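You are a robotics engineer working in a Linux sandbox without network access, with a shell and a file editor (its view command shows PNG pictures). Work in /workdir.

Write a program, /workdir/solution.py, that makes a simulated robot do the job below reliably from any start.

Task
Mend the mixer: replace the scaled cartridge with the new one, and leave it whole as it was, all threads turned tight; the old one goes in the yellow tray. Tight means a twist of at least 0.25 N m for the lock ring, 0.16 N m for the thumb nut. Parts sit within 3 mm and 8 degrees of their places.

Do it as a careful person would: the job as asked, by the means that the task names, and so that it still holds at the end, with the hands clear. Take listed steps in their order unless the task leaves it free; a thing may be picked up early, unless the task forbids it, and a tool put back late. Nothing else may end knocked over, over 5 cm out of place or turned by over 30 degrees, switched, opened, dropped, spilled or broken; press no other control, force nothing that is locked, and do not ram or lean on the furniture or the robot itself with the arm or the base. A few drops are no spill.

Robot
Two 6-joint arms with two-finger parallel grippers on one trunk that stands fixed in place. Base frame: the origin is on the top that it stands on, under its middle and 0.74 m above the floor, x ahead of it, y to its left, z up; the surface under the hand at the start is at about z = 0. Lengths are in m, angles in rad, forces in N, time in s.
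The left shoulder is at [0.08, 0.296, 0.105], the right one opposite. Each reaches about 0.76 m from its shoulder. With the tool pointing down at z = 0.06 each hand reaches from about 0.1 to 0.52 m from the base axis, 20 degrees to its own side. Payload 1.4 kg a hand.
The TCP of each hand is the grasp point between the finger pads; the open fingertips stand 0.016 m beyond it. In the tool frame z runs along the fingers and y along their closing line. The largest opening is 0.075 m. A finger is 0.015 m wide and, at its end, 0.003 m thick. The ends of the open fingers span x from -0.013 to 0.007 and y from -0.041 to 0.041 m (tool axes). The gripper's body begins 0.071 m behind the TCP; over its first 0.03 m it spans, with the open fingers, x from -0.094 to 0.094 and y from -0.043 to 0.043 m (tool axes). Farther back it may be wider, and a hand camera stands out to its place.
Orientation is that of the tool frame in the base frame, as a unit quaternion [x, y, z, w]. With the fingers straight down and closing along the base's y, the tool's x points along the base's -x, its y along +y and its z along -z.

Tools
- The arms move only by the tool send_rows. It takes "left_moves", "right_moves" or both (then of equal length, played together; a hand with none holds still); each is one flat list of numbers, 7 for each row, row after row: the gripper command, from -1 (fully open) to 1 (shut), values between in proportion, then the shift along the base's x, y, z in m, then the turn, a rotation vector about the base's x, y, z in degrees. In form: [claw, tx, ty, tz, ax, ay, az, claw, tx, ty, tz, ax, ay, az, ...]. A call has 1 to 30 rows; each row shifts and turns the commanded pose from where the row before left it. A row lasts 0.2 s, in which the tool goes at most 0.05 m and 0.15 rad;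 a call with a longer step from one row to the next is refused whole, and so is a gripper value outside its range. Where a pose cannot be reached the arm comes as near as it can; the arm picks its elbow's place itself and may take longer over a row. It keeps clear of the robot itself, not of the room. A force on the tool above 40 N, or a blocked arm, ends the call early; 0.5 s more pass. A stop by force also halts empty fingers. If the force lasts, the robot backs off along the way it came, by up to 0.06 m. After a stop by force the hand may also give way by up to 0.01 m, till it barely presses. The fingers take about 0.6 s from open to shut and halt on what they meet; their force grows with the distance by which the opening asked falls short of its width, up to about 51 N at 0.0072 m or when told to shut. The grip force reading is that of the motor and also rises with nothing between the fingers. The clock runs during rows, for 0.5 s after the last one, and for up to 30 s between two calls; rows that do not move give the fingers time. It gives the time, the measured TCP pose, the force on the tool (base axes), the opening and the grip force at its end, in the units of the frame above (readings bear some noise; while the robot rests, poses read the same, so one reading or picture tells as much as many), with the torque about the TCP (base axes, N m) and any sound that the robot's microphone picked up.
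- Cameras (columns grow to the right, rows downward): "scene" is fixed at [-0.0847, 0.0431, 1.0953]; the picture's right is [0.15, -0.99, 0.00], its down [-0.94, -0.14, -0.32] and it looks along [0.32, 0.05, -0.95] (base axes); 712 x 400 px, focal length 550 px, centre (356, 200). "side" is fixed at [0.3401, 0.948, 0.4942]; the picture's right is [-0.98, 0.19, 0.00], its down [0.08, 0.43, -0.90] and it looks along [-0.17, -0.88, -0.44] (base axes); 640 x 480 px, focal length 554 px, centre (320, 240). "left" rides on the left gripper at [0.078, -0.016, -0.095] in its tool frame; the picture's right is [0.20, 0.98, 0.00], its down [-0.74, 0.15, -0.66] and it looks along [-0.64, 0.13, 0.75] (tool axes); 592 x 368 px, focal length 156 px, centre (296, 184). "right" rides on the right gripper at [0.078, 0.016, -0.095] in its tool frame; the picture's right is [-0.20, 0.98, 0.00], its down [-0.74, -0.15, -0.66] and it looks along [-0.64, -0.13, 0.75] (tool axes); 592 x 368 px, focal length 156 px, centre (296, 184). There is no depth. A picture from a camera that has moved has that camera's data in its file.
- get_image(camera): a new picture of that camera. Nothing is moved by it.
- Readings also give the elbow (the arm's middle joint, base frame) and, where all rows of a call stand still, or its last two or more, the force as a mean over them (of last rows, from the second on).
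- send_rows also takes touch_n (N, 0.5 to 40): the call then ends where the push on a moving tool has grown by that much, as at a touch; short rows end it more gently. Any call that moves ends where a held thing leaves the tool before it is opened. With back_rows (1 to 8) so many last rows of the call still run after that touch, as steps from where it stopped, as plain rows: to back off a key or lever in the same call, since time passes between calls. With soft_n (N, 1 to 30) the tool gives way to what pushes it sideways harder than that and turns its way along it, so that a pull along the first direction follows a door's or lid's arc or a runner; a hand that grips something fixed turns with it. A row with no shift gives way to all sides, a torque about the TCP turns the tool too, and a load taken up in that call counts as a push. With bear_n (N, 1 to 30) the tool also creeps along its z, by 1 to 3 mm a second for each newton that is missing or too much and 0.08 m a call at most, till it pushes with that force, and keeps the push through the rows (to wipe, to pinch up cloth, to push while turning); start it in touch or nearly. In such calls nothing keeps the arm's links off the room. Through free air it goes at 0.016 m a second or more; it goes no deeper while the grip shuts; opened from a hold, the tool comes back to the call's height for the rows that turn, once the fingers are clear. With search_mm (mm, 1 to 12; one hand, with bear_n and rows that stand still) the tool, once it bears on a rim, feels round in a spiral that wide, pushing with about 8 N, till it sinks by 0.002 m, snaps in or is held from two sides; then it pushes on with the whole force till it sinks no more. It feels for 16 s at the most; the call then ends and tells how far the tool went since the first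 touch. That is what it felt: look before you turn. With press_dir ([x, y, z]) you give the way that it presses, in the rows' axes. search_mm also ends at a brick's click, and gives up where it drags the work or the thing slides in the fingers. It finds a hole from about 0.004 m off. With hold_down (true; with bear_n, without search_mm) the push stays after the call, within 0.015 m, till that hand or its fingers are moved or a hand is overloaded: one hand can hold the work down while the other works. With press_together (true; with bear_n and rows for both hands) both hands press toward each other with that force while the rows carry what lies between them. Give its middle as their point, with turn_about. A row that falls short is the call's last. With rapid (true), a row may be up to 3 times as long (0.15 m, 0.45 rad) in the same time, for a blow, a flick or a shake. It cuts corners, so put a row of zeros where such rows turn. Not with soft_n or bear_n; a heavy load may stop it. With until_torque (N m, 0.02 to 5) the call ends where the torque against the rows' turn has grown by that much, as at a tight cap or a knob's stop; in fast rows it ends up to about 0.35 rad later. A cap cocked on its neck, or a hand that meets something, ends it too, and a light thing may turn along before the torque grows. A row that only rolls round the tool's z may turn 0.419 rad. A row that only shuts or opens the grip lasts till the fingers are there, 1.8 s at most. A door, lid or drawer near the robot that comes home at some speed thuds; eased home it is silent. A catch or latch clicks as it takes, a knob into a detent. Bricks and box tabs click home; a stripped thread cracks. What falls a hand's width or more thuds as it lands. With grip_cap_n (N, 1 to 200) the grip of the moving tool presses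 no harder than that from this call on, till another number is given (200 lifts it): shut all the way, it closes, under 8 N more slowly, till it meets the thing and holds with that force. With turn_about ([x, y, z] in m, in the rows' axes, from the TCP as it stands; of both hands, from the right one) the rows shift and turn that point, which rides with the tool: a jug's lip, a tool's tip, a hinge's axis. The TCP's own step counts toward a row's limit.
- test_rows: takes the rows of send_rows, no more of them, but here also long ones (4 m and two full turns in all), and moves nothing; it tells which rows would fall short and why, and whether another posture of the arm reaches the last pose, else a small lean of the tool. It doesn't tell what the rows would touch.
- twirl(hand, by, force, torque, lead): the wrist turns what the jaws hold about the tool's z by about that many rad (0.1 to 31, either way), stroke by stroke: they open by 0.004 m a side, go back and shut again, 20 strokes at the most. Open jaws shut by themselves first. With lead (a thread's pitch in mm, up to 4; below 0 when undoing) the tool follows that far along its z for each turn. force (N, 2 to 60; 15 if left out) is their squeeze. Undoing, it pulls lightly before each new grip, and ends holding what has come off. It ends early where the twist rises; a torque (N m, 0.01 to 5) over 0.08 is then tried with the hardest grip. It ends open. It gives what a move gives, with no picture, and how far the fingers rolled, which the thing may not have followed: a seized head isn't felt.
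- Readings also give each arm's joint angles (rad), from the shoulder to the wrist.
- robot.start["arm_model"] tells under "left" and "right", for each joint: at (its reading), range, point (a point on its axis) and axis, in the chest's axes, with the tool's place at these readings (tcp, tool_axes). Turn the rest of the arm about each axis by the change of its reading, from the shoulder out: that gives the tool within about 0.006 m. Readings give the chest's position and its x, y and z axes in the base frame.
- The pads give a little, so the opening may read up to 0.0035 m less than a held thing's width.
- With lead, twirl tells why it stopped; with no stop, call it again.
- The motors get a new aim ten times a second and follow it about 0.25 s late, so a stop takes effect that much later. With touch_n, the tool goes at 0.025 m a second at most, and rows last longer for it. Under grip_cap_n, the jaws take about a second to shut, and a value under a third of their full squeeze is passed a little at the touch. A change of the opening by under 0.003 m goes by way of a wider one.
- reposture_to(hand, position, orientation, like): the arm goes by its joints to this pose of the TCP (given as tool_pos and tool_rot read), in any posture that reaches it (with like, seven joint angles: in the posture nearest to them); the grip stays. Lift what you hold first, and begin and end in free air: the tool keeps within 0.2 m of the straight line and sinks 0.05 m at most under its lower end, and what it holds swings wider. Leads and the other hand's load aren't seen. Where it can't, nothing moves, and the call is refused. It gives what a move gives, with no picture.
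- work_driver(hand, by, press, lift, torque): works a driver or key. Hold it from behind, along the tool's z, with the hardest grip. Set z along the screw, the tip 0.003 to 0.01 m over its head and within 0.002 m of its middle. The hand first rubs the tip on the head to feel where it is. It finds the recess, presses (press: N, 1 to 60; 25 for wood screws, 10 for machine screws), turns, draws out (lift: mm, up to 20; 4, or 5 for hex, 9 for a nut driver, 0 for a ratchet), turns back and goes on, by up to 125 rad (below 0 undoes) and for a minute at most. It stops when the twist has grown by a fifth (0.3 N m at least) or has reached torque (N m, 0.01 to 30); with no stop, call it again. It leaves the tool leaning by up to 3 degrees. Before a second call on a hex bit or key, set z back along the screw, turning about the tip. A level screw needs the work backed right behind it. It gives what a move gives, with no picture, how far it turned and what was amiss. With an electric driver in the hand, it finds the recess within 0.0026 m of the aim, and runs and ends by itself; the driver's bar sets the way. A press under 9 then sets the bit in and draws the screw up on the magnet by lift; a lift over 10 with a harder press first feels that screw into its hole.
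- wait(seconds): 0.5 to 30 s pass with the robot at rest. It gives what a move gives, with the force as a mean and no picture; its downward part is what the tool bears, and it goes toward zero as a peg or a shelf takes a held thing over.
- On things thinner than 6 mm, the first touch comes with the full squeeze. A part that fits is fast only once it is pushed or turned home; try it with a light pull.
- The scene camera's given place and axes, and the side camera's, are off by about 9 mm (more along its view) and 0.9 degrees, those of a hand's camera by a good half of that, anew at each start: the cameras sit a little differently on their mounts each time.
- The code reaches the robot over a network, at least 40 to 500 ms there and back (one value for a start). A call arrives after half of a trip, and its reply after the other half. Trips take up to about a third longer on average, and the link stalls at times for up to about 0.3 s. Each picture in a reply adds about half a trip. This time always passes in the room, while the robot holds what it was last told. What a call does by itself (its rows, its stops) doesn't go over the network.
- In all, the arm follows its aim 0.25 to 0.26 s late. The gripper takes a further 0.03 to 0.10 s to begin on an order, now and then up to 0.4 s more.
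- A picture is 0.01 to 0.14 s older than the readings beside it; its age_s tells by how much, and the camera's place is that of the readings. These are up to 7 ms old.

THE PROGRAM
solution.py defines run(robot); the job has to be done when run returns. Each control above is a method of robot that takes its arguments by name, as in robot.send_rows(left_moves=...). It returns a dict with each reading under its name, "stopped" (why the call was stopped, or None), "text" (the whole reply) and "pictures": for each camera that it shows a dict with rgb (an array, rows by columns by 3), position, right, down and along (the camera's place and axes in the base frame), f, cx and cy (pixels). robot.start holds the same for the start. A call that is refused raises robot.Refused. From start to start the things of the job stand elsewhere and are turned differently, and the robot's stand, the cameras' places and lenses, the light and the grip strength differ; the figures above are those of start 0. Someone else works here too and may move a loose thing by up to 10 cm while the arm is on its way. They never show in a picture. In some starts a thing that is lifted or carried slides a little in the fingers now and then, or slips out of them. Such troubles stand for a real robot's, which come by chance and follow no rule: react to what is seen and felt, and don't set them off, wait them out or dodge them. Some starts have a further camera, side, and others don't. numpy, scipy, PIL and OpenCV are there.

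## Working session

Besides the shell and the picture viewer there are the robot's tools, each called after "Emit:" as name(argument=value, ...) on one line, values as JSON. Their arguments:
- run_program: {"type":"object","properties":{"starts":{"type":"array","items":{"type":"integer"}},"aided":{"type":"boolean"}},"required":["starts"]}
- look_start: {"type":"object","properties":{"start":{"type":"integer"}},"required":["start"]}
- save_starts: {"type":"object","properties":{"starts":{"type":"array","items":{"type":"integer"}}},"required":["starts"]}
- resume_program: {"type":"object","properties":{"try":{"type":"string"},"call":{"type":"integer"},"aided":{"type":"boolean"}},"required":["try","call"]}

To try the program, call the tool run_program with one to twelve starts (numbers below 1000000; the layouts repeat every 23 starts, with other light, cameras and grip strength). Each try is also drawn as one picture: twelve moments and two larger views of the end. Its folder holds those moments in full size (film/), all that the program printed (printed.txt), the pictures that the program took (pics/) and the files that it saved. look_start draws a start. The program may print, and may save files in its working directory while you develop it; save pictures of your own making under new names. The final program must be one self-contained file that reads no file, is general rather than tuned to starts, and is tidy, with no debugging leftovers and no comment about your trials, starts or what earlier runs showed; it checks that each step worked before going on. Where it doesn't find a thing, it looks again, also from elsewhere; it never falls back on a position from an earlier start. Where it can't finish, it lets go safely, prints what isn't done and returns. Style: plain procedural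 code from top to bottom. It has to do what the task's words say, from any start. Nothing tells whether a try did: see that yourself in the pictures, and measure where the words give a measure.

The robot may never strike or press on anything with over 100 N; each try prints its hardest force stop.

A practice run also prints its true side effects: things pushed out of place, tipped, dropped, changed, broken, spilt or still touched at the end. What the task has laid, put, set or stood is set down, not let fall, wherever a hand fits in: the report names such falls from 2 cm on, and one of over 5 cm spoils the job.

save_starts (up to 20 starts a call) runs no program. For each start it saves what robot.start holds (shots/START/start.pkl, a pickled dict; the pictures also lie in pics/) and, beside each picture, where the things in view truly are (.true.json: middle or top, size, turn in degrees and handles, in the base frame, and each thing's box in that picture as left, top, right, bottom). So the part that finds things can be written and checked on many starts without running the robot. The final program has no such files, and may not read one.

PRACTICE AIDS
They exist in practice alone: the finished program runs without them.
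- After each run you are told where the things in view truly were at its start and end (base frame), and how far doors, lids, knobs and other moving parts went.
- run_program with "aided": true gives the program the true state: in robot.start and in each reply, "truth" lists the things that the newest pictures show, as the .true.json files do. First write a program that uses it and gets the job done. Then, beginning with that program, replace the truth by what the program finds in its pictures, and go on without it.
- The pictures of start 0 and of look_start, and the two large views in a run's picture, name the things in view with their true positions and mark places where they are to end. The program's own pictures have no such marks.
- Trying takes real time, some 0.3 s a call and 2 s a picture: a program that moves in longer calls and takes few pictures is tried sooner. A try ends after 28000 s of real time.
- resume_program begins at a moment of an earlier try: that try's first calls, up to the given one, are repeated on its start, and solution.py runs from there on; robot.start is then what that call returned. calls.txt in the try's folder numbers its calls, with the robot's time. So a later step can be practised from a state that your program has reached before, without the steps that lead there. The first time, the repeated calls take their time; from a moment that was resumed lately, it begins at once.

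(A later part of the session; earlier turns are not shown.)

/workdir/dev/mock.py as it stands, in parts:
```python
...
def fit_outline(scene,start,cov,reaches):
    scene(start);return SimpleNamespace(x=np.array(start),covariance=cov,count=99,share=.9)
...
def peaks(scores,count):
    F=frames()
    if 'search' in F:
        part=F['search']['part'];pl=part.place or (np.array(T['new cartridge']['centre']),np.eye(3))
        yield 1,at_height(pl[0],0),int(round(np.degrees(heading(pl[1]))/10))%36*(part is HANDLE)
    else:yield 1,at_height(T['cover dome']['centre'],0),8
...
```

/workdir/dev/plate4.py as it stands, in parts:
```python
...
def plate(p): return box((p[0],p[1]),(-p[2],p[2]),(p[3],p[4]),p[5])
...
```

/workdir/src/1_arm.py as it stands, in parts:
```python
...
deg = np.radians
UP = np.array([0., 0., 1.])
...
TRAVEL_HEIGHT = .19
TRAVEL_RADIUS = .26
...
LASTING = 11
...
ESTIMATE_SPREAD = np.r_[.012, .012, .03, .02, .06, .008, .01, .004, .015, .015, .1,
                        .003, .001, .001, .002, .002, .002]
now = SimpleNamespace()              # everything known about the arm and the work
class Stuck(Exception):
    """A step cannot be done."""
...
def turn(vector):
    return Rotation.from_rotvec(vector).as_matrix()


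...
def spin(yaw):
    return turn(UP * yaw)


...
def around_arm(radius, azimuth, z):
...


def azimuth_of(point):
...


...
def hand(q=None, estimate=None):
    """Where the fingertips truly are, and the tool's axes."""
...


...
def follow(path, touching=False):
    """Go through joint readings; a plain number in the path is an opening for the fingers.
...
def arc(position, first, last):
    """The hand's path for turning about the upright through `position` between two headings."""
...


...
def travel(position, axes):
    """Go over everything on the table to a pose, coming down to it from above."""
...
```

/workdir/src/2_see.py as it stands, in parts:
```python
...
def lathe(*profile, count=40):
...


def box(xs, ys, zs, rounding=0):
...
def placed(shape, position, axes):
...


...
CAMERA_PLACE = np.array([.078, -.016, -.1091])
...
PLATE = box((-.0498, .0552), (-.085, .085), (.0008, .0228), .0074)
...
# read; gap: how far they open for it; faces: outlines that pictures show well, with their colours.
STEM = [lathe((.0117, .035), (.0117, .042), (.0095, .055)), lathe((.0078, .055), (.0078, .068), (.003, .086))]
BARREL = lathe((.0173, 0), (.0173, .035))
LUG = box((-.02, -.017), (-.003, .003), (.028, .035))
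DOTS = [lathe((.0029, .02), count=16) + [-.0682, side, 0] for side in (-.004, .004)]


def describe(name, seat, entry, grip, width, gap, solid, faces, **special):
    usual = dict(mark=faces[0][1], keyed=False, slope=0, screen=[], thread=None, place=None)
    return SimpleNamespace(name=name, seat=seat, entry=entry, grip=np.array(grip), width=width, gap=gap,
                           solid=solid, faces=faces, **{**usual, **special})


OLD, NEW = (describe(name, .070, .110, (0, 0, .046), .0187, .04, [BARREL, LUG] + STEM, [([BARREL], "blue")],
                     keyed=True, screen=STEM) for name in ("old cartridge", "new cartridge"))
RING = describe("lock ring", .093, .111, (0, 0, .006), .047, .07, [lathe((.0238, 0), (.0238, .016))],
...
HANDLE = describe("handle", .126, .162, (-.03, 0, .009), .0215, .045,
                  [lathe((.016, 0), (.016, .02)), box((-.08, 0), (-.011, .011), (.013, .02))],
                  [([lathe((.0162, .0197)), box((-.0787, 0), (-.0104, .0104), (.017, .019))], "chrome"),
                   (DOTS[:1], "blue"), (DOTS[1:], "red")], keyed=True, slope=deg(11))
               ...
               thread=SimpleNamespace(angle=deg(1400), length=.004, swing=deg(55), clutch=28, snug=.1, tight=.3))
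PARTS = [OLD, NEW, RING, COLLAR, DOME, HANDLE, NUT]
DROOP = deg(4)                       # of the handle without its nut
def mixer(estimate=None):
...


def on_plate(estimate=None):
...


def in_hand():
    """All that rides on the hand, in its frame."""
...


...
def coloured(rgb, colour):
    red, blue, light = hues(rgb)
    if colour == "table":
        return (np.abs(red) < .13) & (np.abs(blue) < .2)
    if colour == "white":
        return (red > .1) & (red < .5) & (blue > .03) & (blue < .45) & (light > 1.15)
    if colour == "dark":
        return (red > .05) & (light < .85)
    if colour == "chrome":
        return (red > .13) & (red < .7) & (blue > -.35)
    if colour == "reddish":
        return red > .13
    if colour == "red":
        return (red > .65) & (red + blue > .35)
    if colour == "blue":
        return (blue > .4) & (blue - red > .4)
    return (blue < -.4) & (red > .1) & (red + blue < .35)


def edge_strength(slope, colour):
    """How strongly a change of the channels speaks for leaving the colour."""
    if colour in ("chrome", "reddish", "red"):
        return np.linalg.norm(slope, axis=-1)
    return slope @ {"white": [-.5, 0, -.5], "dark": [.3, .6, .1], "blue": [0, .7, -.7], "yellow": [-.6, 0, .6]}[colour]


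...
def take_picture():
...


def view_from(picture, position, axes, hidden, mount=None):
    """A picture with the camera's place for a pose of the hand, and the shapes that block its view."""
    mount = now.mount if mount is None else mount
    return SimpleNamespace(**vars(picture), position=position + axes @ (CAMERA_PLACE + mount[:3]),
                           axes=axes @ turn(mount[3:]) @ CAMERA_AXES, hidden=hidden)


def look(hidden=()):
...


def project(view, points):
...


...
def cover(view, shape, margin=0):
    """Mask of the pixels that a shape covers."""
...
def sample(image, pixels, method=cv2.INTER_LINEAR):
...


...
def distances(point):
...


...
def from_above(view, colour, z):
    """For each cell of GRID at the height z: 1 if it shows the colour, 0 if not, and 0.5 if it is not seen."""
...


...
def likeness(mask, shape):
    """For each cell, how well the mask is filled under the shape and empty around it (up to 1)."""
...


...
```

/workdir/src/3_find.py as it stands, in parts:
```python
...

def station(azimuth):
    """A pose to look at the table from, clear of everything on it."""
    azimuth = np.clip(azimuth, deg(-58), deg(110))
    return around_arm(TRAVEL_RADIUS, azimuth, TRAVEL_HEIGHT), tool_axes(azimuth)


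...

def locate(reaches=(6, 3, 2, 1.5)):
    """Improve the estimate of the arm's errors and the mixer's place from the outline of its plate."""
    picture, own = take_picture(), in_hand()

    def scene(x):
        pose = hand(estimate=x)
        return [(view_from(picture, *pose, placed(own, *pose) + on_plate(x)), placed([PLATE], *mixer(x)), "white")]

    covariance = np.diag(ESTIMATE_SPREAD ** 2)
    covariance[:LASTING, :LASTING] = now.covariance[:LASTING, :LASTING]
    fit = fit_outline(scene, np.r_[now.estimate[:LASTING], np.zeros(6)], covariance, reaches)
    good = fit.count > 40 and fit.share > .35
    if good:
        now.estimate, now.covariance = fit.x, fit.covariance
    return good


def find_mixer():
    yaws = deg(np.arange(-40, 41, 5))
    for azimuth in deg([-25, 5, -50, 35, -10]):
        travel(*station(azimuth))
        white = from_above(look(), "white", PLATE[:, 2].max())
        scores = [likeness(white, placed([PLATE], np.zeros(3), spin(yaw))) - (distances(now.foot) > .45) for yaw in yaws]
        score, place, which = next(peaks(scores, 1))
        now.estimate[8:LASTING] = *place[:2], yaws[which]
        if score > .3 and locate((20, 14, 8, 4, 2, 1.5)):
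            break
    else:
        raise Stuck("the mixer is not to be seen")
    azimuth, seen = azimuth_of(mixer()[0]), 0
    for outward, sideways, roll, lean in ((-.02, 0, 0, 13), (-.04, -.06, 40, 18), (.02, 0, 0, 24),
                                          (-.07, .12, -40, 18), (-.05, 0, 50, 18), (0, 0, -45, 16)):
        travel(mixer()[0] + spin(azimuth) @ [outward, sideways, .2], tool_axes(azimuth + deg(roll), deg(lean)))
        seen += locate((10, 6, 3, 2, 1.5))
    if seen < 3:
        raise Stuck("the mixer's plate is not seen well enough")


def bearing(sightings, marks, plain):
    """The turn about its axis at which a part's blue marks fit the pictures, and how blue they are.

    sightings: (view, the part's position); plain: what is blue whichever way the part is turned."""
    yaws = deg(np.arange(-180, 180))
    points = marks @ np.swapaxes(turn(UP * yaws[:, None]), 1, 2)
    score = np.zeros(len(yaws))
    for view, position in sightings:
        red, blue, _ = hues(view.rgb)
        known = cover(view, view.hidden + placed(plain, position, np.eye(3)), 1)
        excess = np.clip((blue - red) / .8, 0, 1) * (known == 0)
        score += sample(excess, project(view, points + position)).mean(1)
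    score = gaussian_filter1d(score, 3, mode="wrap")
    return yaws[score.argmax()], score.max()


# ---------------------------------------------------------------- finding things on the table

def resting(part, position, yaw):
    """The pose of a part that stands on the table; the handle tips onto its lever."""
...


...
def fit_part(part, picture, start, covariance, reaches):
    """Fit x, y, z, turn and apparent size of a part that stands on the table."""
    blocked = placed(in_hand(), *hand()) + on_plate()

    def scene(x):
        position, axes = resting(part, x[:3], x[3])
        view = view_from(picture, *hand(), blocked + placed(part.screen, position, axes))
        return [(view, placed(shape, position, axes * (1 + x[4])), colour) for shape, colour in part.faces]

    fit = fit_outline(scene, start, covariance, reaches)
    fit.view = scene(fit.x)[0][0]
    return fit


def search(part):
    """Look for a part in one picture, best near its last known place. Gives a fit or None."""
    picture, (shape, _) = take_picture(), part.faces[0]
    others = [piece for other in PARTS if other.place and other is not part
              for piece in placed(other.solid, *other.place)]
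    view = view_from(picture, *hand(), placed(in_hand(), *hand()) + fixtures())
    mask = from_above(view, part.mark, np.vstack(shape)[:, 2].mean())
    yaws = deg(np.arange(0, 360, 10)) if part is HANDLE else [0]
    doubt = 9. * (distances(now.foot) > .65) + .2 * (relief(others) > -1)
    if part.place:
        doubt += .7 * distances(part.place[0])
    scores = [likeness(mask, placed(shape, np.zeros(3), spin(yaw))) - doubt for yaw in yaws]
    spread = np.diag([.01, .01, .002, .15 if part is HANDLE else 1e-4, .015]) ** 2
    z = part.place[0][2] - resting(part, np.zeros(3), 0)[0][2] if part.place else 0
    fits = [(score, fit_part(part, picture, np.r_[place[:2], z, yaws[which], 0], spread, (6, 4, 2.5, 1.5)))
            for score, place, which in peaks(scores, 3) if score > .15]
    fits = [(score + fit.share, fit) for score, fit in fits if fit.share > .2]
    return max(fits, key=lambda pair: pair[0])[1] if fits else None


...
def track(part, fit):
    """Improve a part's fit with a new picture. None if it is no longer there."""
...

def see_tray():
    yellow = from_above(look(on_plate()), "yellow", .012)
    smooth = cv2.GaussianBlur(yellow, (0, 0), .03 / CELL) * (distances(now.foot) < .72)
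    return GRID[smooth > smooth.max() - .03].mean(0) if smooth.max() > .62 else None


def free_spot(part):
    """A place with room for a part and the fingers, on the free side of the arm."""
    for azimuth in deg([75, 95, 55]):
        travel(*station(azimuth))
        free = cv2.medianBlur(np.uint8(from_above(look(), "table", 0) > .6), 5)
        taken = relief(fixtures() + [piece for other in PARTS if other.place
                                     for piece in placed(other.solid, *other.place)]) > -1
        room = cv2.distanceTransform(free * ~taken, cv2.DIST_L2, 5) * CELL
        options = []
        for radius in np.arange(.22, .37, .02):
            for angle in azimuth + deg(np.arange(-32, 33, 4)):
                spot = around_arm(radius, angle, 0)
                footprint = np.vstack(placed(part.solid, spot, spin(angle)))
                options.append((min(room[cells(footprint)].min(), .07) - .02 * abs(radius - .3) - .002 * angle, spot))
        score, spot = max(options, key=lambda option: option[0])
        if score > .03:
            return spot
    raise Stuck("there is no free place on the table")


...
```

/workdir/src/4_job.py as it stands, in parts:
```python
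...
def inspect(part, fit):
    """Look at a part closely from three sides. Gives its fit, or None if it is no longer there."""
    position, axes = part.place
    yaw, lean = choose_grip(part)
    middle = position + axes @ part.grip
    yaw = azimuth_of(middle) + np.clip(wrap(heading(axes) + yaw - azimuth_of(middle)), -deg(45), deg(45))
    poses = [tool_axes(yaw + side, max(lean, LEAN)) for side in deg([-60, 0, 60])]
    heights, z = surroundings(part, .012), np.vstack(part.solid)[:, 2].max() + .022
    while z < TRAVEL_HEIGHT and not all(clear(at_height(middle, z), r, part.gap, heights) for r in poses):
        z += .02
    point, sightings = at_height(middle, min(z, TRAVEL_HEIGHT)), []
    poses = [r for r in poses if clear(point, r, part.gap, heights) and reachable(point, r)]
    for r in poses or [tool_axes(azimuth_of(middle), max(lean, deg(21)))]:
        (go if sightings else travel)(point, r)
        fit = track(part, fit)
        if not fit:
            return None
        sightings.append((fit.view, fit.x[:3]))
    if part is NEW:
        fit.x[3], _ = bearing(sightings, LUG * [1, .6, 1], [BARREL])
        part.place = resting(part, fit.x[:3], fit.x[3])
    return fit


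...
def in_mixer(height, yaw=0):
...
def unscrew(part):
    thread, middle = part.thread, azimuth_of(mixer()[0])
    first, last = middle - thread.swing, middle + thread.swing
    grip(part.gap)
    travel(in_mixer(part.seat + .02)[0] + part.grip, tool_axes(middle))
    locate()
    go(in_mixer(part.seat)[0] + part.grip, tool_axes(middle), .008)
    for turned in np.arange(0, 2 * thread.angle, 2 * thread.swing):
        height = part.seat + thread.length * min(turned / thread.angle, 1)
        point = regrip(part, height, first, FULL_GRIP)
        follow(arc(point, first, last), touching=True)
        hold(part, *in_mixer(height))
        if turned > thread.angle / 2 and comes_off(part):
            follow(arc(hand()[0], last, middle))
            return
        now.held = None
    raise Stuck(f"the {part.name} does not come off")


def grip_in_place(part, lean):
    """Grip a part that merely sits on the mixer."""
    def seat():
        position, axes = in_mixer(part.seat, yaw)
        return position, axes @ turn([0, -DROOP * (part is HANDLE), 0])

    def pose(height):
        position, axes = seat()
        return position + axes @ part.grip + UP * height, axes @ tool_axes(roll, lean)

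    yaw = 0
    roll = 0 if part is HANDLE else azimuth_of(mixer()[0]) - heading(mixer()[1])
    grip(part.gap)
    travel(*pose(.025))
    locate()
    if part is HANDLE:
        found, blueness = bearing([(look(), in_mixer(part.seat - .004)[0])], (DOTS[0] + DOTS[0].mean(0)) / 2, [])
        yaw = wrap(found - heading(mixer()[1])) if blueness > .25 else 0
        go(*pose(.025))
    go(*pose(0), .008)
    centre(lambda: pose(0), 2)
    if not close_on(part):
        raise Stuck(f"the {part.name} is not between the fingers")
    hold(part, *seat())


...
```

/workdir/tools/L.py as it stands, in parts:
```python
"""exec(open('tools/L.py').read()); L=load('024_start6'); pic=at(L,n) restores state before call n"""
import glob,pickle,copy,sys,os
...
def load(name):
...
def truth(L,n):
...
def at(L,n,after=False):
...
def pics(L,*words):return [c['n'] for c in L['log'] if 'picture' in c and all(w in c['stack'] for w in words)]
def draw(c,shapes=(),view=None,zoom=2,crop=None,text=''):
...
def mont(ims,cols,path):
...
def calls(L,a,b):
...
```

View /workdir/v/a.png

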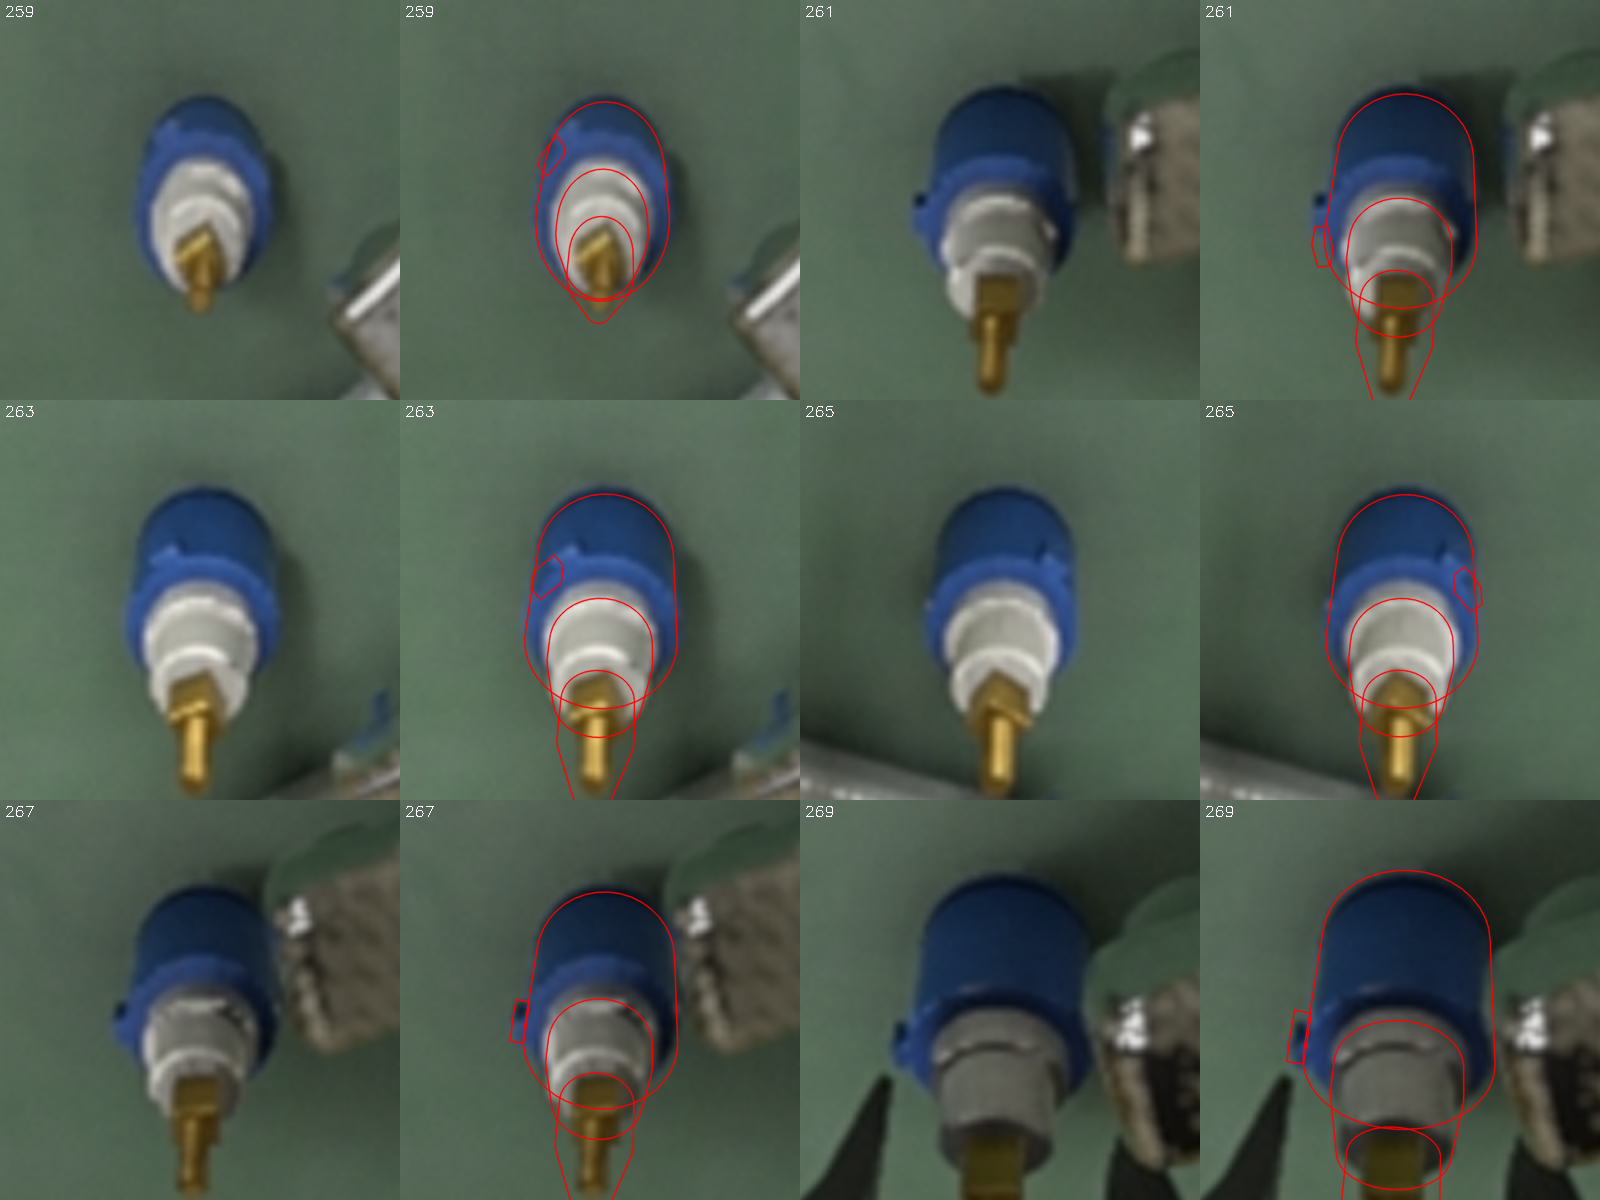

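```bash
cd /workdir
cat > /tmp/a.py <<'E'
exec(open('/workdir/tools/L.py').read())
_col=coloured
def coloured(rgb,c):
    return ~_col(rgb,'table') if c=='thing' else _col(rgb,c)
_es=edge_strength
def edge_strength(s,c):return _es(s,'chrome' if c=='thing' else c)
L=load('024_start6');V=[]
for n in (259,261,263,265,267,269):
    pic=at(L,n,True);V.append((L['by'][n],pic,hand(),placed(in_hand(),*hand())+on_plate()))
p0=NEW.place[0]*[1,1,0]
def shapes(x):
    d=x[4:13]
    P=x[:3];A=spin(x[3])
    bar=lathe((.0173+d[0],0),(.0173+d[0],.035));sh=lathe((.0117+d[1],.035),(.0117+d[1],.042+d[2]));ne=lathe((.0095+d[3],.042),(.0095+d[3],.055+d[4]))
    sq=box((-.005-d[5],.005+d[5]),(-.005-d[5],.005+d[5]),(.055+d[4],.068+d[6]));st=lathe((.0026+d[7],.068),(.0026+d[7],.086+d[8]),count=16)
    return [placed(s,P,A) for s in ([bar],[sh,ne],[sq,st],[lathe((.0173+d[0],.035))])]
def scene(x):
    bar,ne,br,top=shapes(x);o=[]
    for k,(c,pic,(p,r),hid) in enumerate(V):
        p=p+x[13+3*k:16+3*k]
        o.append((view_from(pic,p,r,hid),bar+ne+br,'thing'))
        o.append((view_from(pic,p,r,hid),br,'yellow'))
        o.append((view_from(pic,p,r,hid+br),ne,'chrome'))
    return o
x0=np.r_[p0,deg(-15),np.zeros(9+18)]
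f=fit_outline(scene,x0,np.diag([.01,.01,.005,.2]+[.001]*9+[.0005]*18)**2,(4,3,2,1.5,1.5))
print(f.x[:3]*1000,np.degrees(f.x[3]),f.x[4:13]*1000,f.x[13:].reshape(-1,3)*1000,f.share,f.count,np.sqrt(np.diag(f.covariance))[:13]*1000)
ims=[];S=scene(f.x)
for k,(c,*_) in enumerate(V):
    v=S[3*k][0];ctr=project(v,f.x[:3]+[0,0,.045]);ims.append(draw(c,shapes(f.x)[:3],v,6,(ctr[0]-35,ctr[1]-42,70,84)))
mont(ims,3,'v/a.png')
E
python3 /tmp/a.py
```

```text
[184.5156 113.1257   0.0142] -14.398594878053917 [-0.0401  1.2202 -1.6745  0.1744  1.3299 -0.58   -0.1849  0.035  -1.7294] [[-0.8808 -0.7274 -0.0744]
 [ 0.8517  0.1102  0.4855]
 [-1.0133 -0.4933 -0.2108]
 [-0.9003 -0.2735 -0.9212]
 [ 0.9133  0.4954  0.3183]
 [ 1.0314  0.8955  0.4027]] 0.8151609553478713 785 [ 0.214   0.2585  0.4547 14.2575  0.0571  0.052   0.321   0.0663  0.1944  0.0513  0.2232  0.0436  0.224 ]
```

View /workdir/v/a.png

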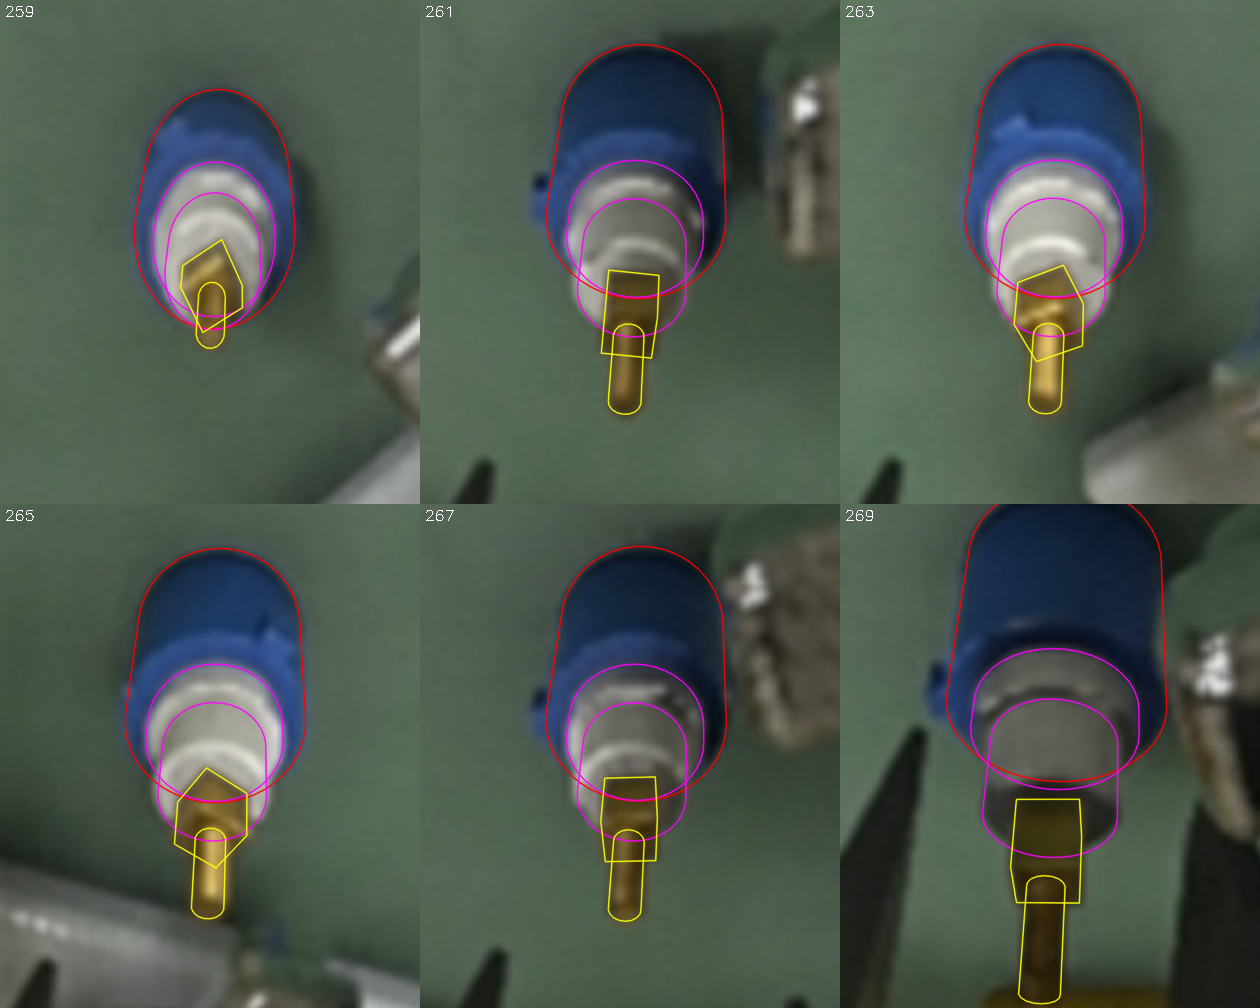

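```bash
cd /workdir && cat > /tmp/a.py <<'E'
exec(open('/workdir/tools/L.py').read())
L=load('024_start0');print([t for t in L['start']['truth'] if 'tray' in t['name']])
pic=at(L,10,True);n=pics(L,'find_mixer')[0];pic=at(L,n)
white=from_above(look(),'white',PLATE[:,2].max());yaws=deg(np.arange(-40,41,5))
scores=[likeness(white,placed([PLATE],np.zeros(3),spin(y)))-(distances(now.foot)>.45) for y in yaws]
for s in peaks(scores,4):print(s)
ims=[draw(L['by'][n],zoom=1),cv2.cvtColor((white*255).astype(np.uint8)[::-1,::-1][80:,150:],cv2.COLOR_GRAY2BGR)]
L=load('024_start21')
for n in (254,267,269,271):ims.append(draw(L['by'][n],zoom=1))
mont(ims,2,'v/a.png')
E
python3 /tmp/a.py
```

```text
[{'name': 'yellow tray', 'top': [0.35, 0.03, 0.004], 'size': [0.124, 0.094], 'yaw': -160.0}, {'name': 'scrap tray', 'centre': [0.35, 0.03, 0.013], 'size': [0.13, 0.1, 0.025], 'yaw': -160.0, 'tilt': 0, 'foot_top_z': [0.0, 0.025]}]
(np.float32(0.3974396), array([0.448, 0.352, 0.   ]), np.int64(11))
(np.float32(0.38367903), array([0.486, 0.204, 0.   ]), np.int64(11))
(np.float32(0.34909132), array([0.436, 0.392, 0.   ]), np.int64(11))
(np.float32(0.34298226), array([0.488, 0.184, 0.   ]), np.int64(16))
```

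View /workdir/v/a.png

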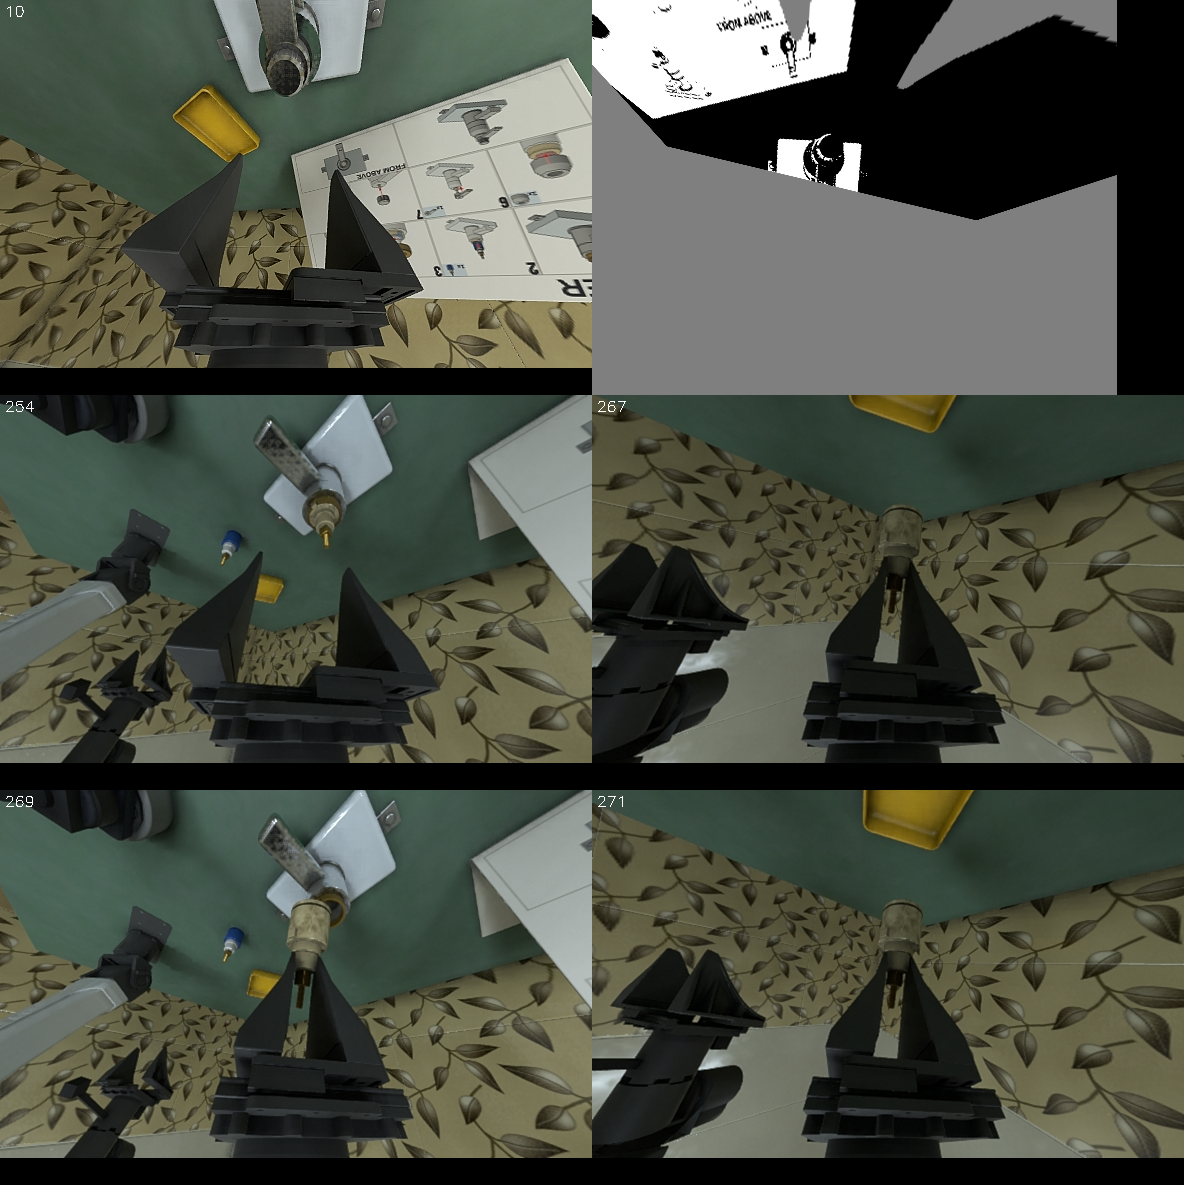

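```bash
cd /workdir && python3 - <<'E'
import re
def sub(f,a,b,n=1):
    s=open(f).read();assert a in s,(f,a);open(f,'w').write(s.replace(a,b) if n==0 else s.replace(a,b,n))
F='src/2_see.py'
sub(F,'''STEM = [lathe((.0117, .035), (.0117, .042), (.0095, .055)), lathe((.0078, .055), (.0078, .068), (.003, .086))]
BARREL = lathe((.0173, 0), (.0173, .035))
LUG = box((-.02, -.017), (-.003, .003), (.028, .035))
''','''BARREL = lathe((.0173, 0), (.0173, .035))
LUG = box((-.02, -.016), (-.002, .002), (.028, .035))
NECK = [lathe((.0129, .035), (.0129, .0403)), lathe((.0097, .04), (.0097, .0563))]
SPINDLE = [box((-.0044, .0044), (-.0044, .0044), (.0563, .0678)), lathe((.0026, .06), (.0026, .0843), count=16)]
CARTRIDGE = [BARREL, LUG] + NECK + SPINDLE
''')
sub(F,'''keyed=False, slope=0, screen=[], thread''','''keyed=False, slope=0, thread''')
sub(F,'''OLD, NEW = (describe(name, .070, .110, (0, 0, .046), .0187, .04, [BARREL, LUG] + STEM, [([BARREL], "blue")],
                     keyed=True, screen=STEM) for name in ("old cartridge", "new cartridge"))''',
'''OLD, NEW = (describe(name, .070, .110, (0, 0, .046), .0187, .04, CARTRIDGE,
                     [(CARTRIDGE, "any"), (SPINDLE, "yellow")], keyed=True, mark=mark)
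            for name, mark in (("old cartridge", "any"), ("new cartridge", "blue")))''')
sub(F,'''    if colour == "white":''','''    if colour == "any":
        return ~coloured(rgb, "table")
    if colour == "white":''')
sub(F,'''("chrome", "reddish", "red")''','''("any", "chrome", "reddish", "red")''')
sub(F,'''PARTS = [OLD''','''TRAY = [box((-.065, .065), (-.05, .05), (.016, .016))]
PARTS = [OLD''')
F='src/3_find.py'
sub(F,'''def station(azimuth):''','''def station(azimuth, radius=TRAVEL_RADIUS):''')
sub(F,'''around_arm(TRAVEL_RADIUS, azimuth, TRAVEL_HEIGHT), tool''','''around_arm(radius, azimuth, TRAVEL_HEIGHT), tool''')
s=open(F).read()
a=s.index('def locate(');b=s.index('    azimuth, seen = azimuth_of(mixer()[0]), 0')
s=s[:a]+'''def locate(picture=None, reaches=(6, 3, 2, 1.5), share=.4):
    """Improve the estimate of the arm's errors and the mixer's place from the outline of its plate."""
    picture, own = picture or take_picture(), in_hand()

    def scene(x):
        pose = hand(estimate=x)
        return [(view_from(picture, *pose, placed(own, *pose) + on_plate(x)), placed([PLATE], *mixer(x)), "white")]

    covariance = np.diag(ESTIMATE_SPREAD ** 2)
    covariance[:LASTING, :LASTING] = now.covariance[:LASTING, :LASTING]
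    fit = fit_outline(scene, np.r_[now.estimate[:LASTING], np.zeros(6)], covariance, reaches)
    good = fit.count > 40 and fit.share > share
    if good:
        now.estimate, now.covariance = fit.x, fit.covariance
    return good


def spot_mixer():
    """Look for the white plate in one picture."""
    view, yaws = look(), deg(np.arange(-40, 41, 5))
    white = from_above(view, "white", PLATE[:, 2].max())
    scores = [likeness(white, placed([PLATE], np.zeros(3), spin(yaw))) - (distances(now.foot) > .45) for yaw in yaws]
    for score, place, which in peaks(scores, 3):
        now.estimate[8:LASTING] = *place[:2], yaws[which]
        if score > .45 and locate(view, (20, 14, 8, 4, 2, 1.5), .7):
            return True
    return False


def find_mixer():
    for azimuth, radius in ((-28, .2), (-5, .26), (-50, .26), (-15, .17), (25, .22)):
        travel(*station(deg(azimuth), radius))
        if spot_mixer():
            break
    else:
        raise Stuck("the mixer is not to be seen")
'''+s[b:]
s=s.replace("seen += locate((10, 6, 3, 2, 1.5))","seen += locate(reaches=(10, 6, 3, 2, 1.5))")
a=s.index('def bearing(');b=s.index('# ---------------------------------------------------------------- finding things')
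s=s[:a]+'''def bearing(sightings, marks):
    """The turn about its axis at which a part's blue marks fit the pictures, and how they stand out.

    sightings: (view, the part's position)."""
    yaws = deg(np.arange(-180, 180))
    points = marks @ np.swapaxes(turn(UP * yaws[:, None]), 1, 2)
    score = np.zeros(len(yaws))
    for view, position in sightings:
        pixels = project(view, points + position)
        blue = gaussian_filter1d(sample(view.rgb[..., 2] - view.rgb[..., 1], pixels).mean(1), 2, mode="wrap")
        shown = sample(cover(view, view.hidden, 1), pixels).max(1) == 0
        score += shown * np.maximum(blue - np.maximum(np.roll(blue, 16), np.roll(blue, -16)), 0)
    score = gaussian_filter1d(score, 3, mode="wrap")
    return yaws[score.argmax()], score.max()


'''+s[b:]
s=s.replace('''    blocked = placed(in_hand(), *hand()) + on_plate()

    def scene(x):
        position, axes = resting(part, x[:3], x[3])
        view = view_from(picture, *hand(), blocked + placed(part.screen, position, axes))
''','''    view = view_from(picture, *hand(), placed(in_hand(), *hand()) + on_plate())

    def scene(x):
        position, axes = resting(part, x[:3], x[3])
''').replace("fit.view = scene(fit.x)[0][0]","fit.view = view")
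s=s.replace("picture, (shape, _) = take_picture(), part.faces[0]","picture, shape = take_picture(), part.faces[0][0][:1 if part is NEW else 9]")
a=s.index('def see_tray');b=s.index('def free_spot')
s=s[:a]+'''def see_tray():
    yellow = from_above(look(on_plate()), "yellow", TRAY[0][0, 2])
    scores = [likeness(yellow, placed(TRAY, np.zeros(3), spin(yaw))) - (distances(now.foot) > .72)
              for yaw in deg(np.arange(0, 180, 10))]
    score, place, _ = next(peaks(scores, 1))
    return place if score > .45 else None


'''+s[b:]
open(F,'w').write(s)
F='src/4_job.py'
sub(F,'''        sightings.append((fit.view, fit.x[:3]))
    if part is NEW:
        fit.x[3], _ = bearing(sightings, LUG * [1, .6, 1], [BARREL])
''','''        fit.view.hidden += placed(NECK + SPINDLE, *part.place)
        sightings.append((fit.view, fit.x[:3]))
    if part is NEW:
        fit.x[3], _ = bearing(sightings, box((-.0194, -.0184), (-.0008, .0008), (.035, .035)))
        fit.covariance[3, 3] = deg(5) ** 2
''')
sub(F,'''(DOTS[0] + DOTS[0].mean(0)) / 2, [])''','''(DOTS[0] + DOTS[0].mean(0)) / 2)''')
sub(F,'''            follow(arc(hand()[0], last, middle))
            return''','''            return''')
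E
cat > /tmp/a.py <<'E'
exec(open('/workdir/tools/L.py').read())
for s in (0,2,6,17,20,21):
    L=load('024_start%d'%s);n=pics(L,'find_mixer')[0];at(L,n);print(s,spot_mixer(),now.estimate[8:11])
    for n in pics(L,'see_tray'):at(L,n);print('  tray',n,see_tray(),truth(L,n)['scrap tray']['centre'])
    for n in pics(L,'grip_in_place'):
        if L['by'][n]['stack'][-2]=='look':
            at(L,n);b=bearing([(look(), in_mixer(HANDLE.seat - .004)[0])], (DOTS[0] + DOTS[0].mean(0)) / 2);print('  dot',np.degrees(b[0]),b[1],truth(L,n)['mixer handle']['yaw']+90)
L=load('024_start6');at(L,259);fit=search(NEW);print(fit.x,fit.share);S=[]
for n in (261,263,265):
    at(L,n);fit=track(NEW,fit);print(fit.x,fit.share);fit.view.hidden+=placed(NECK+SPINDLE,*NEW.place);S.append((fit.view,fit.x[:3].copy()))
    b=bearing(S[-1:],box((-.0194, -.0184), (-.0008, .0008), (.035, .035)));print('  ',np.degrees(b[0]),b[1])
b=bearing(S,box((-.0194, -.0184), (-.0008, .0008), (.035, .035)));print(np.degrees(b[0]),b[1]);fit.x[3]=b[0];fit.covariance[3,3]=deg(5)**2
for n in (267,269):
    at(L,n);fit=track(NEW,fit);print(fit.x,np.degrees(fit.x[3]),fit.share)
E
python3 /tmp/a.py
```

```text
0 False [0.436  0.392  0.2618]Traceback (most recent call last):
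  File "/tmp/a.py", line 3, in <module>
    L=load('024_start%d'%s);n=pics(L,'find_mixer')[0];at(L,n);print(s,spot_mixer(),now.estimate[8:11])
                                                                      ~~~~~~~~~~^^
  File "<string>", line 50, in spot_mixer
  File "<string>", line 36, in locate
  File "<string>", line 302, in fit_outline
  File "<string>", line 32, in scene
  File "<string>", line 154, in view_from
TypeError: types.SimpleNamespace() got multiple values for keyword argument 'position'
```

```bash
cd /workdir && python3 - <<'E'
s=open('src/2_see.py').read()
s=s.replace('''    return SimpleNamespace(**vars(picture), position=position + axes @ (CAMERA_PLACE + mount[:3]),
                           axes=''','''    return SimpleNamespace(rgb=picture.rgb, f=picture.f, centre=picture.centre,
                           position=position + axes @ (CAMERA_PLACE + mount[:3]),
                           axes=''')
open('src/2_see.py','w').write(s)
E
python3 /tmp/a.py
```

```text
0 False [0.436  0.392  0.2618]
2 True [ 0.3314  0.2373 -0.0006]
  tray 241 [ 0.336 -0.088  0.   ] [0.334, -0.095, 0.013]
  dot -76.0 0.20603164703550664 -10.0
6 True [ 0.2897  0.1494 -0.0159]
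  tray 236 [ 0.166 -0.092  0.   ] [0.143, -0.083, 0.013]
  tray 246 [ 0.166 -0.096  0.   ] [0.143, -0.083, 0.013]
  tray 248 [ 0.166 -0.092  0.   ] [0.143, -0.083, 0.013]
  dot -22.0 0.2835802028033959 0.0
17 True [0.3382 0.143  0.0156]
  dot -23.0 0.22936527718321154 0.0
20 True [0.3439 0.154  0.0812]
21 True [ 0.2464  0.1026 -0.0602]
  tray 254 [ 0.358 -0.214  0.   ] [0.367, -0.223, 0.013]
  tray 267 None [0.367, -0.223, 0.013]
  tray 269 [ 0.354 -0.214  0.   ] [0.367, -0.223, 0.013]
  tray 271 [ 0.37  -0.244  0.   ] [0.367, -0.223, 0.013]
  tray 273 None [0.367, -0.223, 0.013]
  tray 275 [ 0.356 -0.214  0.   ] [0.367, -0.223, 0.013]
  tray 277 [ 0.37  -0.244  0.   ] [0.367, -0.223, 0.013]
  dot -19.0 0.33373829791186277 0.0
[ 0.1854  0.1141 -0.0001 -0.     -0.0016] 0.7473684210526316
[ 0.1838  0.1137  0.001  -0.     -0.0084] 0.76
   -23.0 0.21409968084440661
[ 0.1849  0.1142  0.002  -0.     -0.0112] 0.8015873015873016
   -19.0 0.11580344238078699
[ 0.1851  0.1133  0.0019 -0.     -0.0054] 0.7377049180327869
   -12.000000000000002 0.13886296387718297
-20.0 0.33257579583842933
[ 0.184   0.1135  0.0019 -0.2678 -0.0117] -15.34452837576891 0.8782608695652174
[ 0.1837  0.113   0.0015 -0.2471 -0.0134] -14.157601989726107 0.7987012987012987
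```

```bash
cd /workdir && cat > /tmp/a.py <<'E'
exec(open('/workdir/tools/L.py').read())
ims=[]
for s in (2,6,17,21):
    L=load('024_start%d'%s)
    for n in [n for n in pics(L,'grip_in_place') if L['by'][n]['stack'][-2]=='look']+pics(L,'unscrew')[:1]:
        at(L,n);v=look();p,A=in_mixer(HANDLE.seat);ctr=project(v,p+A@[-.035,0,.02])
        ims.append(draw(L['by'][n],[placed(DOTS,p,A)],v,2,(ctr[0]-100,ctr[1]-100,200,200)))
mont(ims,4,'v/a.png')
E
python3 /tmp/a.py
```

```text
(no output)
```

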